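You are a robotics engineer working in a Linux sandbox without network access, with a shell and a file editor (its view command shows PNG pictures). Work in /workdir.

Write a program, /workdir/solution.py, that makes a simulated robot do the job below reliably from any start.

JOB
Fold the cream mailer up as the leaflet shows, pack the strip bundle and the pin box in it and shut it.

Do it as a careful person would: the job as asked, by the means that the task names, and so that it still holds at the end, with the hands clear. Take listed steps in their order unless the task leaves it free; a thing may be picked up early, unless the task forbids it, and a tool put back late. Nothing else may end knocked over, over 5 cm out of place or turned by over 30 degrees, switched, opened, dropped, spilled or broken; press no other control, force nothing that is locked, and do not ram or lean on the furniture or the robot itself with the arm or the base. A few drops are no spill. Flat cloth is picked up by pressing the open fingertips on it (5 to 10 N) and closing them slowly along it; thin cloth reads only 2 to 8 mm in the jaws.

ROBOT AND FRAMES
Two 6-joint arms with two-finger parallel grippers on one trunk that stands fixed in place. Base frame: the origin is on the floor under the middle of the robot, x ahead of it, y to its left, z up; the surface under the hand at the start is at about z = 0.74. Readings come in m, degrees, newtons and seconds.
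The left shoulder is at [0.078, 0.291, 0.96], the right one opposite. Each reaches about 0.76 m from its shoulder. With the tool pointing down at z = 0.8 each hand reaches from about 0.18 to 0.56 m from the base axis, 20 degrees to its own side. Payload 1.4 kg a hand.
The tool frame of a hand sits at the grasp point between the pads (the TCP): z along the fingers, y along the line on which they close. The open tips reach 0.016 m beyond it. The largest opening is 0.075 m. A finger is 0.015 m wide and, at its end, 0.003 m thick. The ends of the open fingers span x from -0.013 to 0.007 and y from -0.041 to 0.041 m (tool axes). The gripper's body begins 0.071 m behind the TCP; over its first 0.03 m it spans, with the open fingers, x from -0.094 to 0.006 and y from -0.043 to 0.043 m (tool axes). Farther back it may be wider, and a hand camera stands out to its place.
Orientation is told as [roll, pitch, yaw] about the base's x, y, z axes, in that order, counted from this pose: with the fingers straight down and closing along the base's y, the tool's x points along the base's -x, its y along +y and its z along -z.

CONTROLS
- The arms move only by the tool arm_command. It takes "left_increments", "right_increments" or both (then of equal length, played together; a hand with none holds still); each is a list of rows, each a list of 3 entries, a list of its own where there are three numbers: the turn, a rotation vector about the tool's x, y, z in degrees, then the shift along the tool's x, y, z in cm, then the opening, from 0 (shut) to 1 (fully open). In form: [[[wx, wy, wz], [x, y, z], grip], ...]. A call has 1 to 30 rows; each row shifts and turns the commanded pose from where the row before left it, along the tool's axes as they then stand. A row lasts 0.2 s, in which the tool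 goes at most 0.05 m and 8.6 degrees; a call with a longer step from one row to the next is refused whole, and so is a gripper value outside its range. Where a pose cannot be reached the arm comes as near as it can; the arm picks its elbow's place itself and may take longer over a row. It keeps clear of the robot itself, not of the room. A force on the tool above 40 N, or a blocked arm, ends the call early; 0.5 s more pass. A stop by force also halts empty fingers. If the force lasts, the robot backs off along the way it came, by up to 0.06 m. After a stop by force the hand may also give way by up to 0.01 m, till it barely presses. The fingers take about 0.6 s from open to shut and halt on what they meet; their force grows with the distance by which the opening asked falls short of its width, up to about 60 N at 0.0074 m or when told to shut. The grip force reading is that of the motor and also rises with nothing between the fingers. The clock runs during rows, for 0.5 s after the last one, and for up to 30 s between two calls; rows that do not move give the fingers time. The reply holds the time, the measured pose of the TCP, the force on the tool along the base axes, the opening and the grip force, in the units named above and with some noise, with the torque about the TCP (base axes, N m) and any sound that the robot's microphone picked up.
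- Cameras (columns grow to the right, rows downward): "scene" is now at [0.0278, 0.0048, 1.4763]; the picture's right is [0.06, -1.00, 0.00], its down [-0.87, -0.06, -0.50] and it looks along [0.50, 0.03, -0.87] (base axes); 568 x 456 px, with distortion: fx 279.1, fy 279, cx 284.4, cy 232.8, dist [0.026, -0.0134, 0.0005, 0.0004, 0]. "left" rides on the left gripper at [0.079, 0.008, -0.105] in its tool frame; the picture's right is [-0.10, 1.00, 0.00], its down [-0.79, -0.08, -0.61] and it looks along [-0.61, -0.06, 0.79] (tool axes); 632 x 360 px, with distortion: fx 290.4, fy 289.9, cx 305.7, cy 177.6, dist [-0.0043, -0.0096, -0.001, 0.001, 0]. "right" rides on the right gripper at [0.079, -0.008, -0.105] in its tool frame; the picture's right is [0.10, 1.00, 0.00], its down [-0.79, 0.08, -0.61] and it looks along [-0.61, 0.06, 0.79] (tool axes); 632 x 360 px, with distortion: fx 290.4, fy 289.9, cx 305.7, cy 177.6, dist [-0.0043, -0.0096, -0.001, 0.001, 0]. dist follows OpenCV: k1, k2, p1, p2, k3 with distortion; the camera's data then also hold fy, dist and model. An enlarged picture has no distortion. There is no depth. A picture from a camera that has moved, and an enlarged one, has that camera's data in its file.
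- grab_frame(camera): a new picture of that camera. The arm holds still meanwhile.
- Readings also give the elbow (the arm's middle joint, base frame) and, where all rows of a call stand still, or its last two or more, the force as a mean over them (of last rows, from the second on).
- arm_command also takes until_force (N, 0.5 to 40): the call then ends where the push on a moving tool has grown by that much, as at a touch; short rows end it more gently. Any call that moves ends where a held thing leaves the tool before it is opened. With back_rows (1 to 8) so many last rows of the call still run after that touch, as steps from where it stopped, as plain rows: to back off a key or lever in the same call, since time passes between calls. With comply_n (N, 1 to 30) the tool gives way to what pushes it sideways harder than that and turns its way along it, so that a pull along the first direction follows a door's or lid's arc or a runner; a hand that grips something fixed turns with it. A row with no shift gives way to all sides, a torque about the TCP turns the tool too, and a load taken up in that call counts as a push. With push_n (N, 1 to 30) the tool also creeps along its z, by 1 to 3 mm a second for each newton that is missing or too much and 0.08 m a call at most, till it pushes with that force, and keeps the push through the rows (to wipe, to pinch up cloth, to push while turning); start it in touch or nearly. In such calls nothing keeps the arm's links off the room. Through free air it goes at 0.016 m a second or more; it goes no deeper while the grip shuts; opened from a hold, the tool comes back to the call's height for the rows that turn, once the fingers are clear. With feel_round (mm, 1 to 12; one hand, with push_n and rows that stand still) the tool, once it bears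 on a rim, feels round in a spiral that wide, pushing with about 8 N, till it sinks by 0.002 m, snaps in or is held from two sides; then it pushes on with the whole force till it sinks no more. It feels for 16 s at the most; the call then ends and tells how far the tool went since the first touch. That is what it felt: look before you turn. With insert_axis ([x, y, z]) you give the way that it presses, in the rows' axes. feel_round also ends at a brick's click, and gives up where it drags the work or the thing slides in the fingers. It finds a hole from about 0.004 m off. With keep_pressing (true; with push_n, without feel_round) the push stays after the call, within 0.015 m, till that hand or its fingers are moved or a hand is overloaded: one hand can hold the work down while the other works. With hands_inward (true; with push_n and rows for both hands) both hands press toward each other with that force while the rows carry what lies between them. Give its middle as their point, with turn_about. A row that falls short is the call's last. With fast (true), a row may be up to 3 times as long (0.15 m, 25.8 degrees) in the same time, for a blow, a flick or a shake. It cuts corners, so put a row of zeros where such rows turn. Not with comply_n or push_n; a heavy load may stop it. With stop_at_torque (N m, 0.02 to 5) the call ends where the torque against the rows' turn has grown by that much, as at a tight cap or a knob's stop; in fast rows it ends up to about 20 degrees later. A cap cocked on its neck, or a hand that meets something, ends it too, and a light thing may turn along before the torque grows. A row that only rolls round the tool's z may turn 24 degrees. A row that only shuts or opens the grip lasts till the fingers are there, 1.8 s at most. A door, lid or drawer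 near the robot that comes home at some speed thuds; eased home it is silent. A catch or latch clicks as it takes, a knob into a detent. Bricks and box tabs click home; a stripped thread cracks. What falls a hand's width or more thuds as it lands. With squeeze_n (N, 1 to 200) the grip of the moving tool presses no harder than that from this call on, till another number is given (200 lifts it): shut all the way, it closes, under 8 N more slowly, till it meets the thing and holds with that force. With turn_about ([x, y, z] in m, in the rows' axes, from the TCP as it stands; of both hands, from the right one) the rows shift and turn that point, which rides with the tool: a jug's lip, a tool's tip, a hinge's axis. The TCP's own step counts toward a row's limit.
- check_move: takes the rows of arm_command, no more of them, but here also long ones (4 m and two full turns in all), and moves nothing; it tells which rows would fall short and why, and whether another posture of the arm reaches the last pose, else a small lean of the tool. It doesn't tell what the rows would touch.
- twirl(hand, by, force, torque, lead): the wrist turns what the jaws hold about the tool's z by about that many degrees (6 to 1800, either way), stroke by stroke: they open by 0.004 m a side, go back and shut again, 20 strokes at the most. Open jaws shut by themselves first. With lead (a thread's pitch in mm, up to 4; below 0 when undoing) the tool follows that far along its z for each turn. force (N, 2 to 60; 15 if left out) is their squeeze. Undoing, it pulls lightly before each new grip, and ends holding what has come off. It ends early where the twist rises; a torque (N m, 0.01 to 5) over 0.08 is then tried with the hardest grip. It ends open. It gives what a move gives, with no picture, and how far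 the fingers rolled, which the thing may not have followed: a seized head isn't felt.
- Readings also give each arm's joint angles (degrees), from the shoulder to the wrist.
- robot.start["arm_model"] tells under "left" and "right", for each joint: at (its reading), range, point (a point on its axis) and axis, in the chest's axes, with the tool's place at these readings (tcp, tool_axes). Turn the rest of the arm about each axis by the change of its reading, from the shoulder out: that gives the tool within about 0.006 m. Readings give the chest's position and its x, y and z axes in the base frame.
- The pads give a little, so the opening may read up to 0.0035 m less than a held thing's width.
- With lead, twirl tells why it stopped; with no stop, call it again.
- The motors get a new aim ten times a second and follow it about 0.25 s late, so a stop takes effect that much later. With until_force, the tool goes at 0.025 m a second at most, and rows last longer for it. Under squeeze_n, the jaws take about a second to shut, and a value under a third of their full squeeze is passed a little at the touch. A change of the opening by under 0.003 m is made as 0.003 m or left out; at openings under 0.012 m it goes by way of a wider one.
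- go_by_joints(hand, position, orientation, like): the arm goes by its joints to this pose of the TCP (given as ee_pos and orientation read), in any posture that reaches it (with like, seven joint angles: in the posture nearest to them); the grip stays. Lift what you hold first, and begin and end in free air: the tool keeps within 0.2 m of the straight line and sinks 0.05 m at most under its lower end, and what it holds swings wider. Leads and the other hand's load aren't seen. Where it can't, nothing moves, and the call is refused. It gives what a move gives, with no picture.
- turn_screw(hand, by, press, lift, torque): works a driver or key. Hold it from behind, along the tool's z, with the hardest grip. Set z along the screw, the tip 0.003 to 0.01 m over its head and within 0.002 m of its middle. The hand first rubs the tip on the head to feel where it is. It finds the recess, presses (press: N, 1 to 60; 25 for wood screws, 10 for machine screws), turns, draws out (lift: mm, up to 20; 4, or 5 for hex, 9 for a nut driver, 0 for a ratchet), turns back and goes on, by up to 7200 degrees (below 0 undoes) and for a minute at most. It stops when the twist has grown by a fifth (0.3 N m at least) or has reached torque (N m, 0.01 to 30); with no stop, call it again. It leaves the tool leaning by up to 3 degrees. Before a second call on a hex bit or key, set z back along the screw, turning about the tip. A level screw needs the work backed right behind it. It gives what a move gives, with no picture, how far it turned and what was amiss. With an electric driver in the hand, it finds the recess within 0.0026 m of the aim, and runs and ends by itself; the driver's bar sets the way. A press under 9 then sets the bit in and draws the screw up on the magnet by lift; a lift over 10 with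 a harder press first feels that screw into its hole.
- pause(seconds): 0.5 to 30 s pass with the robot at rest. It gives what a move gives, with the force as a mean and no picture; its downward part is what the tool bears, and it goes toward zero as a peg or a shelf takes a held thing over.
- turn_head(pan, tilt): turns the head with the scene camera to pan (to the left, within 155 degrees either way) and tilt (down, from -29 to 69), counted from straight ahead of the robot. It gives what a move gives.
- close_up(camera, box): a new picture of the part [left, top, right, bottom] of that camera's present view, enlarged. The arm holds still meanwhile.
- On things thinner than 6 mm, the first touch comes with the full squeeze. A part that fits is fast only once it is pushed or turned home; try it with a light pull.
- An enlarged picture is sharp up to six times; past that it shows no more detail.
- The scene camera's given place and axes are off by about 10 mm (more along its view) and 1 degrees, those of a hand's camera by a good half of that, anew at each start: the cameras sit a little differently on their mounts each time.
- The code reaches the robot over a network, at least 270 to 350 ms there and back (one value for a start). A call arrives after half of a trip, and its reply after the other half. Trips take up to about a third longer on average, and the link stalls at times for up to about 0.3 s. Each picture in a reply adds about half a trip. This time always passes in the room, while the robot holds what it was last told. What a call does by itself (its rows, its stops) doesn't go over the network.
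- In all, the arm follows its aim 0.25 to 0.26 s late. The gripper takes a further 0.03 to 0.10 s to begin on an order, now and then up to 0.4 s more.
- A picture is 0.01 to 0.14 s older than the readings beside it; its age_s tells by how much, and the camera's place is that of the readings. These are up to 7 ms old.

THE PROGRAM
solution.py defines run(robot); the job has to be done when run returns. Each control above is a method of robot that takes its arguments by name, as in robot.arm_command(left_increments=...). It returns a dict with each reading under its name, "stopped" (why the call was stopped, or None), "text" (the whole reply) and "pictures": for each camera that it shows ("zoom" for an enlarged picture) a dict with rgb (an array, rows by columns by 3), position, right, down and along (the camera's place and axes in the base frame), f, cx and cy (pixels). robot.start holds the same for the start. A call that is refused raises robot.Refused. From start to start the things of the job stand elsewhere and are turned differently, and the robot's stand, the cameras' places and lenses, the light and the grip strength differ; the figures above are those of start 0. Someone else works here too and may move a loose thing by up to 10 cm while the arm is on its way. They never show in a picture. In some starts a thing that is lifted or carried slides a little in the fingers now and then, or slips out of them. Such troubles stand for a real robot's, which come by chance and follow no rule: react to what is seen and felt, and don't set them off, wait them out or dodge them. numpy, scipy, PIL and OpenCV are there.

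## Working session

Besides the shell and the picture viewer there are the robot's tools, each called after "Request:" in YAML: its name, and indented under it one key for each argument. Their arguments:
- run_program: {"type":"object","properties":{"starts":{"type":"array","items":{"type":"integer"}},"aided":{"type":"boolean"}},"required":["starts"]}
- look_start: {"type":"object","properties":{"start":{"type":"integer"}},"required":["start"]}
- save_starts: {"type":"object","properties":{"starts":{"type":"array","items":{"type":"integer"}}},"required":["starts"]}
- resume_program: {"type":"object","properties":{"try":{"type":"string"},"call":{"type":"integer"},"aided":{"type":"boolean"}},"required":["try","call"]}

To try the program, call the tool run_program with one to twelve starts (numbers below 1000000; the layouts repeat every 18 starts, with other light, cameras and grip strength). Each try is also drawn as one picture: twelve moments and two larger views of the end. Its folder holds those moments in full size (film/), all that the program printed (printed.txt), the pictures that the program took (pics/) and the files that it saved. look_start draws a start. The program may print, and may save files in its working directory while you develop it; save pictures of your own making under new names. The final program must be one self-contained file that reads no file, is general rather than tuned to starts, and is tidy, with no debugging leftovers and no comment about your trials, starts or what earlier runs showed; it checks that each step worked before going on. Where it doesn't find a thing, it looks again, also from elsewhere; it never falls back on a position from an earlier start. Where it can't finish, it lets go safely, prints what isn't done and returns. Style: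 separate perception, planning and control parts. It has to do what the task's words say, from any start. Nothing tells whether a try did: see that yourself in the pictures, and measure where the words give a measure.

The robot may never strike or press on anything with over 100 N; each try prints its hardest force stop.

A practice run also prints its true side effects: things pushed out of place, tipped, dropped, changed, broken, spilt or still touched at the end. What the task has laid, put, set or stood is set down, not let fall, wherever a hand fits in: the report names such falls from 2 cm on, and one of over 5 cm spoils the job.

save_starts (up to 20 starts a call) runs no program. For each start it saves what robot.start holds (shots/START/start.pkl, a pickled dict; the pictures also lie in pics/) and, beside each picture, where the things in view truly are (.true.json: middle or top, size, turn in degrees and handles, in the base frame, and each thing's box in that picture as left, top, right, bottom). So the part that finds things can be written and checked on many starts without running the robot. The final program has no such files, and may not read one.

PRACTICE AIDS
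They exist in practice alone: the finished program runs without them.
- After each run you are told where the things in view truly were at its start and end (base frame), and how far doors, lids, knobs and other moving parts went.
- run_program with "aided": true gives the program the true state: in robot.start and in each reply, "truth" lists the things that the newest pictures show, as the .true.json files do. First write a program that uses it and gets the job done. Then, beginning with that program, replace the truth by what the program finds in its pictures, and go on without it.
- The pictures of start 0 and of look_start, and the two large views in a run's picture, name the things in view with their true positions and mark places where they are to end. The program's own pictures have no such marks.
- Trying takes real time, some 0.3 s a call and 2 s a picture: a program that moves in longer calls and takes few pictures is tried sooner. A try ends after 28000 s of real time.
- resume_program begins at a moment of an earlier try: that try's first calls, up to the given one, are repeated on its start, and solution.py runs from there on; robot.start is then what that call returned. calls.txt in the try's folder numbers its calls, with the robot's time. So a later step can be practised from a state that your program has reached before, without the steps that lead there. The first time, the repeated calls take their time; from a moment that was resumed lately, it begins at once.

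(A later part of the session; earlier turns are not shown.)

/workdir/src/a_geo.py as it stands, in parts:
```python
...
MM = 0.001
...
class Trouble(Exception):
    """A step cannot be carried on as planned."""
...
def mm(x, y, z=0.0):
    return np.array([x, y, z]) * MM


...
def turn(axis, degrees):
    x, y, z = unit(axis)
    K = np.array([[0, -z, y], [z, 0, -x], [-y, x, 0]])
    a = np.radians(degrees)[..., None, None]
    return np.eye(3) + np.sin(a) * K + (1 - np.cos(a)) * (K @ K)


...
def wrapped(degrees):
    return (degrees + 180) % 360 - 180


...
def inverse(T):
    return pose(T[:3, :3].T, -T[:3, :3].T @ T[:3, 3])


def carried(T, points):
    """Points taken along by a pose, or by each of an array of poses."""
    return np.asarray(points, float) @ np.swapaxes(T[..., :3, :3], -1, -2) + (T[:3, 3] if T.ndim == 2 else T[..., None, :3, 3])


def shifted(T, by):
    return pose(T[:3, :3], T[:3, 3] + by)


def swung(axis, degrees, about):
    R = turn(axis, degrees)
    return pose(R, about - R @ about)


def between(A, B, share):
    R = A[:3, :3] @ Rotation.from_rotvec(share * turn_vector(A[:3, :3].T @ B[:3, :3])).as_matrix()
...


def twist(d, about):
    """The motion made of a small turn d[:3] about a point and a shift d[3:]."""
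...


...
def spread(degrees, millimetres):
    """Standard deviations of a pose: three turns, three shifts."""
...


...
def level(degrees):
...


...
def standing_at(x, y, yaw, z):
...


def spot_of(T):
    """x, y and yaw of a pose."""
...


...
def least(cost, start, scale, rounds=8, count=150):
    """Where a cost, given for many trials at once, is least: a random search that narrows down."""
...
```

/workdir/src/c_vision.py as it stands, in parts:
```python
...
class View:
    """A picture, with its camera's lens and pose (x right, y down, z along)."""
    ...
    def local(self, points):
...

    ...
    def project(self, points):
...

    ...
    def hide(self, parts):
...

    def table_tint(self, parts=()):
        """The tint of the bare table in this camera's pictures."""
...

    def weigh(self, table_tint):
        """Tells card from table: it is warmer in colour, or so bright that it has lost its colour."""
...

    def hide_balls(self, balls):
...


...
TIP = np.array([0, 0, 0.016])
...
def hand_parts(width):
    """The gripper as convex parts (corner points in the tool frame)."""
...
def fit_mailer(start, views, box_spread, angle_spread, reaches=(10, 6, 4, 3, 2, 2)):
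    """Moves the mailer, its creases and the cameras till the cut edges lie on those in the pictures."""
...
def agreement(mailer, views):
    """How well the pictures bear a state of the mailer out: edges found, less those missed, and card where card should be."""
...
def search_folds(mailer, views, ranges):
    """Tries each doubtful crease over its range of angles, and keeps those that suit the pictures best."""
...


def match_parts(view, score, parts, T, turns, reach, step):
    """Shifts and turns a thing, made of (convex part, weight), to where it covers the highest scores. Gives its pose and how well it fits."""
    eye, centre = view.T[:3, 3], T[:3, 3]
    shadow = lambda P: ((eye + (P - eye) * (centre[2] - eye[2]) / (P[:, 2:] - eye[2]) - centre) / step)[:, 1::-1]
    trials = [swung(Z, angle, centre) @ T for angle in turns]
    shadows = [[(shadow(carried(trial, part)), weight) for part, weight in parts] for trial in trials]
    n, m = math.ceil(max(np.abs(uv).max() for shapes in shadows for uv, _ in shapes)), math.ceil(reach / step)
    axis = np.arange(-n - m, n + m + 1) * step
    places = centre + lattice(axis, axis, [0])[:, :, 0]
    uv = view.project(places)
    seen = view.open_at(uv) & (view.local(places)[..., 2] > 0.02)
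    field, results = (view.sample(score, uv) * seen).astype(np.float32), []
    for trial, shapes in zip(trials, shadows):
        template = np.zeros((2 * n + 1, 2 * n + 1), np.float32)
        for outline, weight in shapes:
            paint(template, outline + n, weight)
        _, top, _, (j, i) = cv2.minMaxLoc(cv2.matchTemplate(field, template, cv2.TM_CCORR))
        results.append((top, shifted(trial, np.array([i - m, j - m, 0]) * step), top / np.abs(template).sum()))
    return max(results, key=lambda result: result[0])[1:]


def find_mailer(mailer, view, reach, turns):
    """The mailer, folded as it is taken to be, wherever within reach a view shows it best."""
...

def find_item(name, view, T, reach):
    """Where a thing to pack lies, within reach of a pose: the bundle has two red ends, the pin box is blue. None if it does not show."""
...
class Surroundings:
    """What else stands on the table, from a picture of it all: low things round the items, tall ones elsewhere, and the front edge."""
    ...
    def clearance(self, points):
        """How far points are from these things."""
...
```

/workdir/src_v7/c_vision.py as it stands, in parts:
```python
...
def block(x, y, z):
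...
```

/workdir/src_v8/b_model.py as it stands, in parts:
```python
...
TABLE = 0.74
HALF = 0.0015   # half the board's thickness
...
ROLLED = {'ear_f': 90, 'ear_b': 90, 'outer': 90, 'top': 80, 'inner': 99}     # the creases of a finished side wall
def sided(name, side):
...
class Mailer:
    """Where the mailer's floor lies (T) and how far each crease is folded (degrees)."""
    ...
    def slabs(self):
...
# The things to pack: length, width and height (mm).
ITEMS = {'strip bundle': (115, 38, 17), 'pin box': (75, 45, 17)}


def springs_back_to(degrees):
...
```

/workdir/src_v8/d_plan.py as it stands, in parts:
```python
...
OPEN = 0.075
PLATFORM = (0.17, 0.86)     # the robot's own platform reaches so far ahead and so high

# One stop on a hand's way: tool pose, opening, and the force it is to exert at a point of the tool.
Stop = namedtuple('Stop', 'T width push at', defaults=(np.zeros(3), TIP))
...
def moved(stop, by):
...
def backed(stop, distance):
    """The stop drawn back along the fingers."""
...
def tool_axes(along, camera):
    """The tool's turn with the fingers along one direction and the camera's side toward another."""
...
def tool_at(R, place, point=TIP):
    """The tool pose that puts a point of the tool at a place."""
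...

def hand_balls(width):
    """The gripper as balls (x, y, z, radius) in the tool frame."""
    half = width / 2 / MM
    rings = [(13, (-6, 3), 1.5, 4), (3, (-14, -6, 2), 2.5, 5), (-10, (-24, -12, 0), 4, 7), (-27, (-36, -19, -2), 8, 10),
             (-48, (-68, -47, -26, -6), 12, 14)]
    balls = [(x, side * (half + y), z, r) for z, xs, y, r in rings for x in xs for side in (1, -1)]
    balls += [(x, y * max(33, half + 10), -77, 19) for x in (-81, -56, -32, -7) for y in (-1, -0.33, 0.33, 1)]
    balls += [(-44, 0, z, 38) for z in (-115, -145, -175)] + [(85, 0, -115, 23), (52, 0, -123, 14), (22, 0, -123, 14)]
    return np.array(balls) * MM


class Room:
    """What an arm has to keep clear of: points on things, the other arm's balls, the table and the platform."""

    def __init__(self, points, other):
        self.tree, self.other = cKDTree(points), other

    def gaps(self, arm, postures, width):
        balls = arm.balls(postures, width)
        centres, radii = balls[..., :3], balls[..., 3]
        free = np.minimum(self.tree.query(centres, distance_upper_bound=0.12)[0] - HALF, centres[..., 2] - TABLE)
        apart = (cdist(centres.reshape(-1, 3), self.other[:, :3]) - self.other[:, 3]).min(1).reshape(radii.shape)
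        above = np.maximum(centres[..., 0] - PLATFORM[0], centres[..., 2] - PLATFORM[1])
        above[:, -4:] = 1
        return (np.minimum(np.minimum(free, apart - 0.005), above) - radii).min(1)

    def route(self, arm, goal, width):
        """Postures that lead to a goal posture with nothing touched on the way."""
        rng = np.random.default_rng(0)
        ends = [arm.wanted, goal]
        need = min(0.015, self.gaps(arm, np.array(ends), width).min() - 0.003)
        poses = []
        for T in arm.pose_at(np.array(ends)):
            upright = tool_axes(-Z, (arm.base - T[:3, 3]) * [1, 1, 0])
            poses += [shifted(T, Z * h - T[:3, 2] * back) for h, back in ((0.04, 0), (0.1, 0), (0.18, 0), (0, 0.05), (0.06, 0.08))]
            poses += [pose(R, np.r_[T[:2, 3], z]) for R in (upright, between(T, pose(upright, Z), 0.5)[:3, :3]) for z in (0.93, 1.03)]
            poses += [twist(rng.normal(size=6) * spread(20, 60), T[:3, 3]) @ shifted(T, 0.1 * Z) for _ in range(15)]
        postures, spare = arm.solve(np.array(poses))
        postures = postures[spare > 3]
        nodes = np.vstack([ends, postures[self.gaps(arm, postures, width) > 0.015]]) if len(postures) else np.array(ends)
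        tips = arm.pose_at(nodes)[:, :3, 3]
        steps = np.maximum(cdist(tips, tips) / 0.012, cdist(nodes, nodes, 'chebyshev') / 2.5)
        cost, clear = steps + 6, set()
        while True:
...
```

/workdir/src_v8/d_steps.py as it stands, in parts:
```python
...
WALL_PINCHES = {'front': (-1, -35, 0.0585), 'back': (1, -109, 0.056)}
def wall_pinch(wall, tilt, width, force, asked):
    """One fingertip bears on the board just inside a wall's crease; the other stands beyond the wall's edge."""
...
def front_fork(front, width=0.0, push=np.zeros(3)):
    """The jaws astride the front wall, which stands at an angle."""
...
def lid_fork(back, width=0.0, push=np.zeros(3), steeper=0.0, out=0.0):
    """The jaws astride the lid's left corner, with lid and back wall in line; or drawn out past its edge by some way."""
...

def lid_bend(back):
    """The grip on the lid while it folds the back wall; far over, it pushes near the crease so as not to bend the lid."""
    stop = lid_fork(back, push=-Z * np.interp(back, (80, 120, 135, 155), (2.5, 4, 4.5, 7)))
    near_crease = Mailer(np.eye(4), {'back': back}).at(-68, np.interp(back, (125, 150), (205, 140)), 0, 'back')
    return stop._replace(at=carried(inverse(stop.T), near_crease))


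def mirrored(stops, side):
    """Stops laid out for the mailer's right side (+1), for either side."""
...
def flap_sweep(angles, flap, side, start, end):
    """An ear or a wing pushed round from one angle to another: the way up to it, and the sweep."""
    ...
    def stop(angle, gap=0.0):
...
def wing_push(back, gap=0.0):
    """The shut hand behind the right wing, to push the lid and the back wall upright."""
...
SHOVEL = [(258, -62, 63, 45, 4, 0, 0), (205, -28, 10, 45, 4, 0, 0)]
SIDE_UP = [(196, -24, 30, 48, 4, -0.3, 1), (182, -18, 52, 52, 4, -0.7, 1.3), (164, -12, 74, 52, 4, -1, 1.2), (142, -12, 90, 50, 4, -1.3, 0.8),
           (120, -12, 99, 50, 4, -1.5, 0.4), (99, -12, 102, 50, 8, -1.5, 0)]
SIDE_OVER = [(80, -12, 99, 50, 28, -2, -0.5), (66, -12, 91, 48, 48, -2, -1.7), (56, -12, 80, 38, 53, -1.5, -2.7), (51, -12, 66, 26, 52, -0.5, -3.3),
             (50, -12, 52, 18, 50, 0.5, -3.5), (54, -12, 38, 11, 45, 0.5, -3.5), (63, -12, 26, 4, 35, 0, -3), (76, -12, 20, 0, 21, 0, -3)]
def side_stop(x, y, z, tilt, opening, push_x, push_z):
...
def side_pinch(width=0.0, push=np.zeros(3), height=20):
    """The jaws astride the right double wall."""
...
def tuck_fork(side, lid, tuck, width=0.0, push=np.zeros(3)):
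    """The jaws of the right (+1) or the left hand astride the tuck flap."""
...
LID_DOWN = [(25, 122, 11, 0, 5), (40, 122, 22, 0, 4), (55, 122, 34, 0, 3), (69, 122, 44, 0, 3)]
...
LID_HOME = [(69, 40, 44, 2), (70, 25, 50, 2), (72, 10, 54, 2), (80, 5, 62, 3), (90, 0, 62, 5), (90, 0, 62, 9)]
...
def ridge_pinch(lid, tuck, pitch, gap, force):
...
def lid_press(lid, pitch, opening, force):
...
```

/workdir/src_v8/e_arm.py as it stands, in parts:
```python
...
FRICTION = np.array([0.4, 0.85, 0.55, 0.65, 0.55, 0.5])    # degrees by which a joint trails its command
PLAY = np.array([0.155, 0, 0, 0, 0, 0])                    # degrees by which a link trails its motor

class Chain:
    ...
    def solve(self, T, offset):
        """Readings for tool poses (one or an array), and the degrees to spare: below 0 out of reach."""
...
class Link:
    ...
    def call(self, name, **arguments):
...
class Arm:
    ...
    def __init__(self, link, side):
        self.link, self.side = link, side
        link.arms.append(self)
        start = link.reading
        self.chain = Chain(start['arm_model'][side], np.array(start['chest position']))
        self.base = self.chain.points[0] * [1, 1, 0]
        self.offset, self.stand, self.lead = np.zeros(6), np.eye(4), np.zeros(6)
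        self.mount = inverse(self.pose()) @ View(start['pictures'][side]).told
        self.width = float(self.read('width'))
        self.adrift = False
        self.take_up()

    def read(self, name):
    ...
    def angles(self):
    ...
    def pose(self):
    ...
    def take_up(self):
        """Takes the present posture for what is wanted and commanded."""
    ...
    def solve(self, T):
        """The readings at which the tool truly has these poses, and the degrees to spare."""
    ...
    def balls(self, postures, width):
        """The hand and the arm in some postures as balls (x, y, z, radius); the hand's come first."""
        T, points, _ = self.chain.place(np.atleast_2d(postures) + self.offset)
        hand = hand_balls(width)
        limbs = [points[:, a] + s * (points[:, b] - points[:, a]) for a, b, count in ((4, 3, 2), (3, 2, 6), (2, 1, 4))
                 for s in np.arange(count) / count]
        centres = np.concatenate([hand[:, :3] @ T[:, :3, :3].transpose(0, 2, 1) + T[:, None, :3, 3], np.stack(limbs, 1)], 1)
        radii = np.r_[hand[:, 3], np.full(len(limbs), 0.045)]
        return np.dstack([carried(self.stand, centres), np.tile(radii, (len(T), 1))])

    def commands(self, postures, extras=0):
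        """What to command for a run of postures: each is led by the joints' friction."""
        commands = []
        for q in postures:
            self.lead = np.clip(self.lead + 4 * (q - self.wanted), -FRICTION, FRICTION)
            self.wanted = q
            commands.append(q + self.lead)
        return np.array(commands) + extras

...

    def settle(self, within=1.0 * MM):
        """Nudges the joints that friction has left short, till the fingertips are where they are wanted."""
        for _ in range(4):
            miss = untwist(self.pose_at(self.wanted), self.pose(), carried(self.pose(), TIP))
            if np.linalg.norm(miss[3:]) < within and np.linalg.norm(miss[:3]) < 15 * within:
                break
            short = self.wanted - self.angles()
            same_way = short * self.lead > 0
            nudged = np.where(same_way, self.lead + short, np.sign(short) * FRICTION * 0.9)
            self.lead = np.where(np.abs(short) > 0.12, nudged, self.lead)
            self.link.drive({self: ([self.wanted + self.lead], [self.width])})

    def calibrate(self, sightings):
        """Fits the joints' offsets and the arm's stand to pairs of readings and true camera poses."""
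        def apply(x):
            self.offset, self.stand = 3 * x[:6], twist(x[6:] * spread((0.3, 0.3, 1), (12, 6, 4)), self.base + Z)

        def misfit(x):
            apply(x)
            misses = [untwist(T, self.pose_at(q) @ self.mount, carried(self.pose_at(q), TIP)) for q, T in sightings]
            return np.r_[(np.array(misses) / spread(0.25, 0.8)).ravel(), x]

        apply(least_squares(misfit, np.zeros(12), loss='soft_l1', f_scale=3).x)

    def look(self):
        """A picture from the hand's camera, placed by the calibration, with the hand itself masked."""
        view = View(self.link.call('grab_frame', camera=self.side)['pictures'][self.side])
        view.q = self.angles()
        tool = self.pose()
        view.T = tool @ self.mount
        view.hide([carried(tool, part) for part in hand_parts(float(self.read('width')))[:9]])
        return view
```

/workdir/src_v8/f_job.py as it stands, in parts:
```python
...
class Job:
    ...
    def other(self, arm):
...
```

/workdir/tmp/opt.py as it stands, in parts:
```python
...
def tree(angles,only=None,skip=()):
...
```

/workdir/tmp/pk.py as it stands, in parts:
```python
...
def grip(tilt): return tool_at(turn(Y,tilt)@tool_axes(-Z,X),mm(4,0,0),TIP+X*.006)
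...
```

```bash
cd /workdir && python3 - <<'E'
def sub(f,a,b,n=1):
    s=open(f).read(); assert s.count(a)>=1,(f,a); open(f,'w').write(s.replace(a,b) if n==0 else s.replace(a,b,n))
# ---------------- plan
p='src/d_plan.py'
sub(p,'''    """What an arm has to keep clear of: points on things, the other arm's balls, the table and the platform."""

    def __init__(self, points, other):
        self.tree, self.other = cKDTree(points), other

    def gaps(self, arm, postures, width):
        balls = arm.balls(postures, width)
        centres, radii = balls[..., :3], balls[..., 3]
        free = np.minimum(self.tree.query(centres, distance_upper_bound=0.12)[0] - HALF, centres[..., 2] - TABLE)
        apart = (cdist(centres.reshape(-1, 3), self.other[:, :3]) - self.other[:, 3]).min(1).reshape(radii.shape)
        above = np.maximum(centres[..., 0] - PLATFORM[0], centres[..., 2] - PLATFORM[1])
        above[:, -4:] = 1
        return (np.minimum(np.minimum(free, apart - 0.005), above) - radii).min(1)
''','''    """What an arm has to keep clear of: the mailer, its surroundings, the table, the other arm and the robot's own stand."""

    def __init__(self, mailer, around, other):
        self.tree, self.around, self.other = cKDTree(mailer.cloud()), around, other.balls(other.wanted, other.width)[0]

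    def gaps(self, arm, postures, width):
        balls = arm.balls(postures, width)
        centres, radii = balls[..., :3], balls[..., 3]
        to_other = (cdist(centres.reshape(-1, 3), self.other[:, :3]) - self.other[:, 3]).min(1).reshape(radii.shape)
        gaps = np.array([self.tree.query(centres, distance_upper_bound=0.12)[0] - HALF, self.around.clearance(centres),
                         centres[..., 2] - TABLE, to_other - 0.005]) - radii
        return np.minimum(gaps.min((0, 2)), arm.off_stand(balls[:, :-4]))
''')
sub(p,"PLATFORM = (0.17, 0.86)     # the robot's own platform reaches so far ahead and so high\n","")
sub(p,'''def hand_balls(width):''','''def upright(toward):
    """The fingers straight down, with the camera's side toward a direction."""
    return tool_axes(-Z, toward * [1, 1, 0])


def hand_balls(width):''')
sub(p,'''            upright = tool_axes(-Z, (arm.base - T[:3, 3]) * [1, 1, 0])
''','''            down = upright(arm.base - T[:3, 3])
''')
sub(p,"for R in (upright, between(T, pose(upright, Z), 0.5)[:3, :3])","for R in (down, between(T, pose(down, Z), 0.5)[:3, :3])")
# ---------------- arm
a='src/e_arm.py'
sub(a,'''PLAY = np''','''PLATFORM = (0.17, 0.86)                                    # the robot's own platform reaches so far ahead and so high
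PLAY = np''')
sub(a,'''        self.adrift = False
        self.take_up()
''','''        self.adrift, self.load = False, np.zeros((0, 4))
        self.take_up()
''')
sub(a,'''        hand = hand_balls(width)
''','''        hand = np.r_[hand_balls(width), self.load]
''')
sub(a,"np.concatenate([hand[:, :3] @ T[:, :3, :3].transpose(0, 2, 1) + T[:, None, :3, 3], np.stack(limbs, 1)], 1)","np.concatenate([carried(T, hand[:, :3]), np.stack(limbs, 1)], 1)")
sub(a,'''    def commands(self''','''    def off_stand(self, balls):
        """How far sets of balls keep from the robot's platform and from this arm's foot."""
        at = carried(inverse(self.stand), balls[..., :3])
        foot = np.linalg.norm((at - self.base)[..., :2], axis=-1) - 0.075
        return (np.minimum(np.maximum(at[..., 0] - PLATFORM[0], at[..., 2] - PLATFORM[1]), foot) - balls[..., 3]).min(-1)

    def leeway(self, T, around):
        """For an array of tool poses: the least of what the joints have to spare (degrees) and of the hand's clearances (mm)."""
        hand = hand_balls(0.03)[::2]
        centres = carried(T, hand[:, :3])
        balls = np.concatenate([centres, np.broadcast_to(hand[:, 3:], centres.shape[:-1] + (1,))], -1)
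        gap = np.minimum(self.off_stand(balls), (around.clearance(centres) - hand[:, 3]).min(-1))
        return np.minimum(self.solve(T)[1], gap / MM)

    def commands(self''')
sub(a,"spread((0.3, 0.3, 1), (12, 6, 4))","spread((0.3, 0.3, 1.4), (18, 14, 4))")
s=open(a).read(); i=s.index('    def look(self):'); open(a,'w').write(s[:i].rstrip()+'\n\n\n')
s=open(a).read(); i=s.index('    def settle(self'); j=s.index('    def calibrate(self'); open(a,'w').write(s[:i]+s[j:])
# ---------------- steps
d='src/d_steps.py'
s=open(d).read().rstrip()
s+='''


def sliding(x, y, spin, force=0.0):
    """Both open fingertips on the flat blank."""
    return Stop(tool_at(upright(level(spin)), mm(x, y, 1.5)), 0.07, -force * Z)


# Where each item goes across the mailer's floor (mm), and how far it is rocked to keep the hand off the walls (degrees).
PACKING = {'strip bundle': (31, 22), 'pin box': (-18, -9)}


def item_grip(tilt):
    """The tool in the frame of an item that it holds by its upper half, leaning along it."""
    return tool_at(turn(Y, tilt) @ upright(X), mm(4, 0), TIP + X * 0.006)


def packed(name, tilt, height=0.0, width=0.0, push=np.zeros(3)):
    """The hand with an item that stands on one long edge in its place, or some way above it."""
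    (y, rock), (_, half_width, half_height) = PACKING[name], np.array(ITEMS[name]) / 2
    T = swung(X, rock, mm(0, y - half_width * np.sign(rock), 1.5)) @ pose(np.eye(3), mm(0, y, 1.5 + half_height))
    return Stop(shifted(T @ item_grip(tilt), Z * height), width, push)


'''
open(d,'w').write(s)
E
cat > src/d_where.py <<'E'
# ================================================================ planning: where the mailer is worked on, and its way there
WALLS_UP = {'front': 90, 'back': 88}
FLOOR = block((-93, 93), (-56, 56), (0,))

# A piece of work: the mailer's best spot (x, y, yaw) and how little that matters, its creases, the points of it
# that have to lie on the table, and the hands' stops ({side: stops}).
Work = namedtuple('Work', 'wish slack angles bearing stops')


def finished(*sides):
    return {**WALLS_UP, **{sided(name, side): angle for name, angle in ROLLED.items() for side in sides}}


def course(rows, side):
    return mirrored([side_stop(*row) for row in rows], side)


def sweep_stops(flap, side):
    way, stops = flap_sweep(WALLS_UP, flap, side, 0, 158)
    return way + stops[::6] + stops[-1:]


def anchor(side):
    """The other hand's grip while a side is worked on."""
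    return front_fork(90) if side > 0 else side_pinch()


def wall_work():
    pinches = [wall_pinch(wall, tilt, 0.065, 0, 0.065) for wall in WALL_PINCHES for tilt in (-3, 30, 58)]
    forks = [backed(front_fork(50), 0.07), front_fork(90), lid_reach(25, 0.055), lid_fork(90, out=0.06)] + [lid_fork(a) for a in (48, 90, 135, 156)]
    return Work((0.45, 0.2, -12), (0.05, 0.06, 15), {}, np.r_[FLOOR, [mm(-112, 50)]], {-1: pinches + forks})


def ear_work(side):
    stops = sweep_stops('ear_b', side) + sweep_stops('ear_f', side) + course(SHOVEL + SIDE_UP[:2], side) + mirrored([wing_push(85)], side)
    if side > 0:
        return Work((0.385, 0.25, -80), (0.01, 0.015, 2), WALLS_UP, FLOOR, {1: stops, -1: [anchor(1)]})
    return Work((0.415, 0.2, -95), (0.01, 0.015, 2), finished(1), FLOOR, {-1: stops + course(SIDE_UP + SIDE_OVER, -1), 1: [anchor(-1)]})


def roll_work():
    stops = course(SIDE_UP[2:] + SIDE_OVER, 1) + [side_pinch(), backed(side_pinch(), 0.065)]
    return Work((0.385, 0.24, -80), (0.01, 0.015, 2), {**WALLS_UP, 'outer+': 45}, FLOOR, {1: stops, -1: [anchor(1), backed(anchor(1), 0.06)]})


def pack_work(name, tilt):
    stops = [packed(name, tilt, height) for height in (0, 0.075)]
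    return Work((0.4, 0.17, -97), (0.02, 0.03, 4), finished(1, -1), FLOOR, {1: stops, -1: mirrored([side_pinch()], -1)})


def lid_work():
    forks = lambda side: [tuck_fork(side, 0, 48), backed(tuck_fork(side, 0, 48), 0.045)]
    right = forks(1) + [tuck_fork(1, 0, 0), backed(tuck_fork(1, 0, 0), 0.045), tuck_fork(1, -13, 105)] + sweep_stops('wing', 1)
    shutting = [moved(ridge_pinch(0, 48, 0, 16, 0), 0.025 * Z)] + [ridge_pinch(*row) for row in LID_DOWN] + [lid_press(*row) for row in LID_HOME[::2]]
    left = forks(-1) + sweep_stops('wing', -1) + shutting + mirrored([side_pinch()], -1)
    return Work((0.42, 0.2, -100), (0.01, 0.015, 2), finished(1, -1), FLOOR, {1: right, -1: left})


def resting(spots):
    """The mailer's poses for spots on the table (x, y, yaw)."""
    return standing_at(*np.moveaxis(spots, -1, 0), TABLE + HALF)


class Planner:
    """Finds places for the mailer where the arms reach and nothing is in the way, and ways to slide it there."""

    def __init__(self, arms, around):
        self.arms, self.around = arms, around

    def strain(self, work):
        """A function that tells for an array of spots how far the margins of a work fall short there."""
        points = np.vstack(Mailer(np.eye(4), work.angles).slabs())[::2]

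        def at(spots):
            T = resting(spots)
            cloud = carried(T, points)
            margins = [self.around.clearance(cloud).min(-1) / MM, (cloud[..., 0].min(-1) - 0.13) / MM,
                       (carried(T, work.bearing)[..., 0].min(-1) - self.around.front) / MM + 5]
            for side, stops in work.stops.items():
                margins.append(self.arms[side].leeway(T[..., None, :, :] @ np.array([stop.T for stop in stops]), self.around).min(-1) + 4)
            return np.sum(np.maximum(0, 12 - np.array(margins)) ** 2, 0)
        return at

    def place(self, work):
        """The best pose for a work, and how good it is (lower is better)."""
        strain = self.strain(work)
        cost = lambda spots: strain(spots) + np.sum(((spots - work.wish) / work.slack) ** 2, -1)
        spot = least(cost, work.wish, np.minimum(np.multiply(work.slack, 4), (0.07, 0.1, 20)))
        return resting(spot), cost(spot)

    def way(self, mailer, goal, stops):
        """Poses that take the mailer from where it is to a goal, with the hands at these stops ({side: stops})."""
        start, end = spot_of(mailer.T), spot_of(goal)
        change = np.r_[end[:2] - start[:2], wrapped(end[2] - start[2])]
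        strain, scale = self.strain(Work(None, None, mailer.angles, FLOOR[:1] * 0, stops)), np.tile((0.04, 0.04, 15), 2)

        def spots(bends, count):
            s, bends = np.linspace(0, 1, count + 1)[:, None], bends[..., None, :]
            return start + s * change + np.sin(np.pi * s) * bends[..., :3] + np.sin(2 * np.pi * s) * bends[..., 3:]

        bends = least(lambda trials: strain(spots(trials, 12)).sum(-1) + 8 * np.sum((trials / scale) ** 2, -1), np.zeros(6), scale, count=60)
        poses = resting(spots(bends, 12))
        return resting(spots(bends, 2 + int(sum(map(apart, poses, poses[1:])) / 0.012)))

    def slide_grip(self, way):
        """Where and how the left hand's fingertips best stand on the flat blank to slide it along a way."""
        def merit(grip):
            T = way @ sliding(*grip).T
            over_table = (carried(T, [Y * 0.04, -Y * 0.04])[..., 0].min() - self.around.front) / MM
            return min(self.arms[-1].leeway(T, self.around).min(), over_table, 30) - 0.1 * np.hypot(*grip[:2])
        return max(((x, y, spin) for x, y in ((0, 0), (50, 0), (-50, 0), (0, 170)) for spin in range(0, 360, 20)), key=merit)


E
python3 - <<'E'
d='/workdir/src/d_steps.py'; s=open(d).read()
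s=s.replace('''def lid_bend(back):''','''def lid_reach(rest, out):
    """The open jaws on their way to a lid that rests low; the tool stays steeper than the lid to clear the table."""
    steeper = max(0, 48 - rest)
    return moved(lid_fork(rest, 0.055, steeper=steeper, out=out), -Z * 0.0004 * steeper)


def lid_bend(back):''')
open(d,'w').write(s)
E
cat > src/f_eyes.py <<'E'
class Eyes:
    """The cameras, and what they have shown of the mailer, the items and their surroundings."""

    def __init__(self, link):
        self.link, self.tints, self.items = link, {}, {}
        self.head = self.box = self.around = None

    def masked(self, view, camera):
        for arm in self.link.arms:
            if arm.side != camera:
                view.hide_balls(arm.balls(arm.angles(), arm.width)[0])
        if camera not in self.tints:
            self.tints[camera] = view.table_tint(self.box.slabs() if self.box else ())
        return view.weigh(self.tints[camera])

    def from_head(self, about, radius=0.22):
        """An enlarged picture of the space round a point from the head's camera."""
        half = self.head.f[0] * radius / self.head.local(about)[2]
        middle = np.clip(self.head.project(about), half, self.head.size - half)
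        view = View(self.link.call('close_up', camera='scene', box=np.r_[middle - half, middle + half].astype(int).tolist())['pictures']['zoom'])
        view.T, view.spread = self.head.T @ inverse(self.head.told) @ view.told, spread(0.1, 2.5)
        return self.masked(view, 'scene')

    def from_hand(self, arm):
        """A picture from a hand's camera, placed by the arm's calibration, with the hand itself masked."""
        view = View(self.link.call('grab_frame', camera=arm.side)['pictures'][arm.side])
        view.T = arm.pose() @ arm.mount
        view.hide([carried(arm.pose(), part) for part in hand_parts(float(arm.read('width')))[:9]])
        return self.masked(view, arm.side)

    def survey(self, pan):
        """Finds the flat blank, puts the head's camera right by it, and maps what stands round it."""
        self.link.call('turn_head', pan=pan, tilt=60)
        self.head = self.masked(View(self.link.call('grab_frame', camera='scene')['pictures']['scene']), 'scene')
        box = find_mailer(Mailer(resting(np.array([0.42, 0.15, 0]))), self.head, 0.3, 180)
        view = self.from_head(box.at(0, 60), 0.28)
        view.spread = spread(1, 10)
        box = fit_mailer(box, [view], spread((1e-3, 1e-3, 5), (30, 30, 1e-3)), {}, (20, 14, 10, 6, 4, 3, 2, 2))
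        matched, sought = box.support[0]
        if matched < max(100, 0.7 * sought):
            raise Trouble('the mailer is not to be seen')
        self.box, self.head.T = box, view.T @ inverse(view.told) @ self.head.told
        self.items = {name: find_item(name, self.head, standing_at(0.4, -0.15, 0, ON_TRAY), 0.3) for name in ITEMS}
        if any(T is None for T in self.items.values()):
            raise Trouble('a thing to pack is not to be seen')
        self.around = Surroundings(self.head, box, self.items.values())

    def look(self, arm=None, ranges=None):
        """Brings the mailer's place, and the creases with a range of angles given, up to date. Tells how far it had moved."""
        before, ranges = self.box, ranges or {}
        views = [self.from_head(before.at(0, 40, 50))] + ([self.from_hand(arm)] if arm else [])
        self.box = refit(before, views, ranges)
        matched, sought = self.box.support[0]
        if matched < 0.6 * sought:
            self.box = max(self.box, refit(find_mailer(before, views[0], 0.13, 40), views, ranges), key=lambda box: agreement(box, views))
        return apart(before.T, self.box.T)

    def sight(self, arm, rough):
        """Where a hand's camera truly is, told from its picture of the flat blank. None if that does not show well."""
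        view, rng = self.from_hand(arm), np.random.default_rng(1)
        told = view.T.copy()
        view.spread = spread(4, 20) if rough else spread(1.5, 6)
        starts = [twist(rng.normal(size=6) * spread(2.5, 4), told[:3, 3]) @ told for _ in range(6)]
        for view.T in [told, self.box.T @ inverse(find_mailer(self.box, view, 0.05, 9).T) @ told] + starts:
            matched, sought = fit_mailer(self.box, [view], np.full(6, 1e-6), {}, (40, 30, 20, 14, 10, 6, 4, 3, 2, 2)[0 if rough else 2:]).support[0]
            if matched > max(30, 0.7 * sought):
                return view.T


E
python3 - <<'E'
def sub(f,a,b,n=1):
    s=open(f).read(); assert s.count(a)>=1,(f,a); open(f,'w').write(s.replace(a,b) if n==0 else s.replace(a,b,n))
c='/workdir/src/c_vision.py'
sub(c,'''def match_parts(''','''def refit(mailer, views, ranges):
    """The mailer near where it is taken to be, with the creases that have a range of angles given, as the pictures show it."""
    box_spread, cameras = spread((0.2, 0.2, 2), (5, 5, 1)), [view.T for view in views]
    rough = fit_mailer(mailer, views, box_spread, {name: (high - low) / 2 for name, (low, high) in ranges.items()})
    fine = fit_mailer(search_folds(rough, views, ranges), views, box_spread, dict.fromkeys(ranges, 2), (4, 3, 2, 2))
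    for view, T in zip(views[1:], cameras[1:]):
        view.T = T
    return fine


def match_parts(''')
sub('/workdir/src/b_model.py','''ITEMS = {'strip bundle': (115, 38, 17), 'pin box': (75, 45, 17)}
''','''ITEMS = {'strip bundle': (115, 38, 17), 'pin box': (75, 45, 17)}
ON_TRAY, ON_TABLE = TABLE + 0.016, TABLE + 0.0085    # the height of their middles
''')
E
grep -n "max(steps\|def " src/e_arm.py | head -50
```

```text
13:    def __init__(self, model, chest):
29:    def place(self, q):
38:    def solve(self, T, offset):
64:    def __init__(self, robot):
67:    def call(self, name, **arguments):
73:    def drive(self, orders, **options):
115:    def __init__(self, link, side):
127:    def read(self, name):
130:    def angles(self):
133:    def pose_at(self, q):
136:    def pose(self):
139:    def take_up(self):
146:    def regain(self):
153:    def miss(self):
157:    def solve(self, T):
161:    def give(self, q, push, at):
166:    def balls(self, postures, width):
176:    def off_stand(self, balls):
182:    def leeway(self, T, around):
190:    def commands(self, postures, extras=0):
199:    def orders(self, stops):
208:    def follow(self, stops, **options):
212:    def swing(self, postures, width):
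222:    def calibrate(self, sightings):
224:        def apply(x):
227:        def misfit(x):
```

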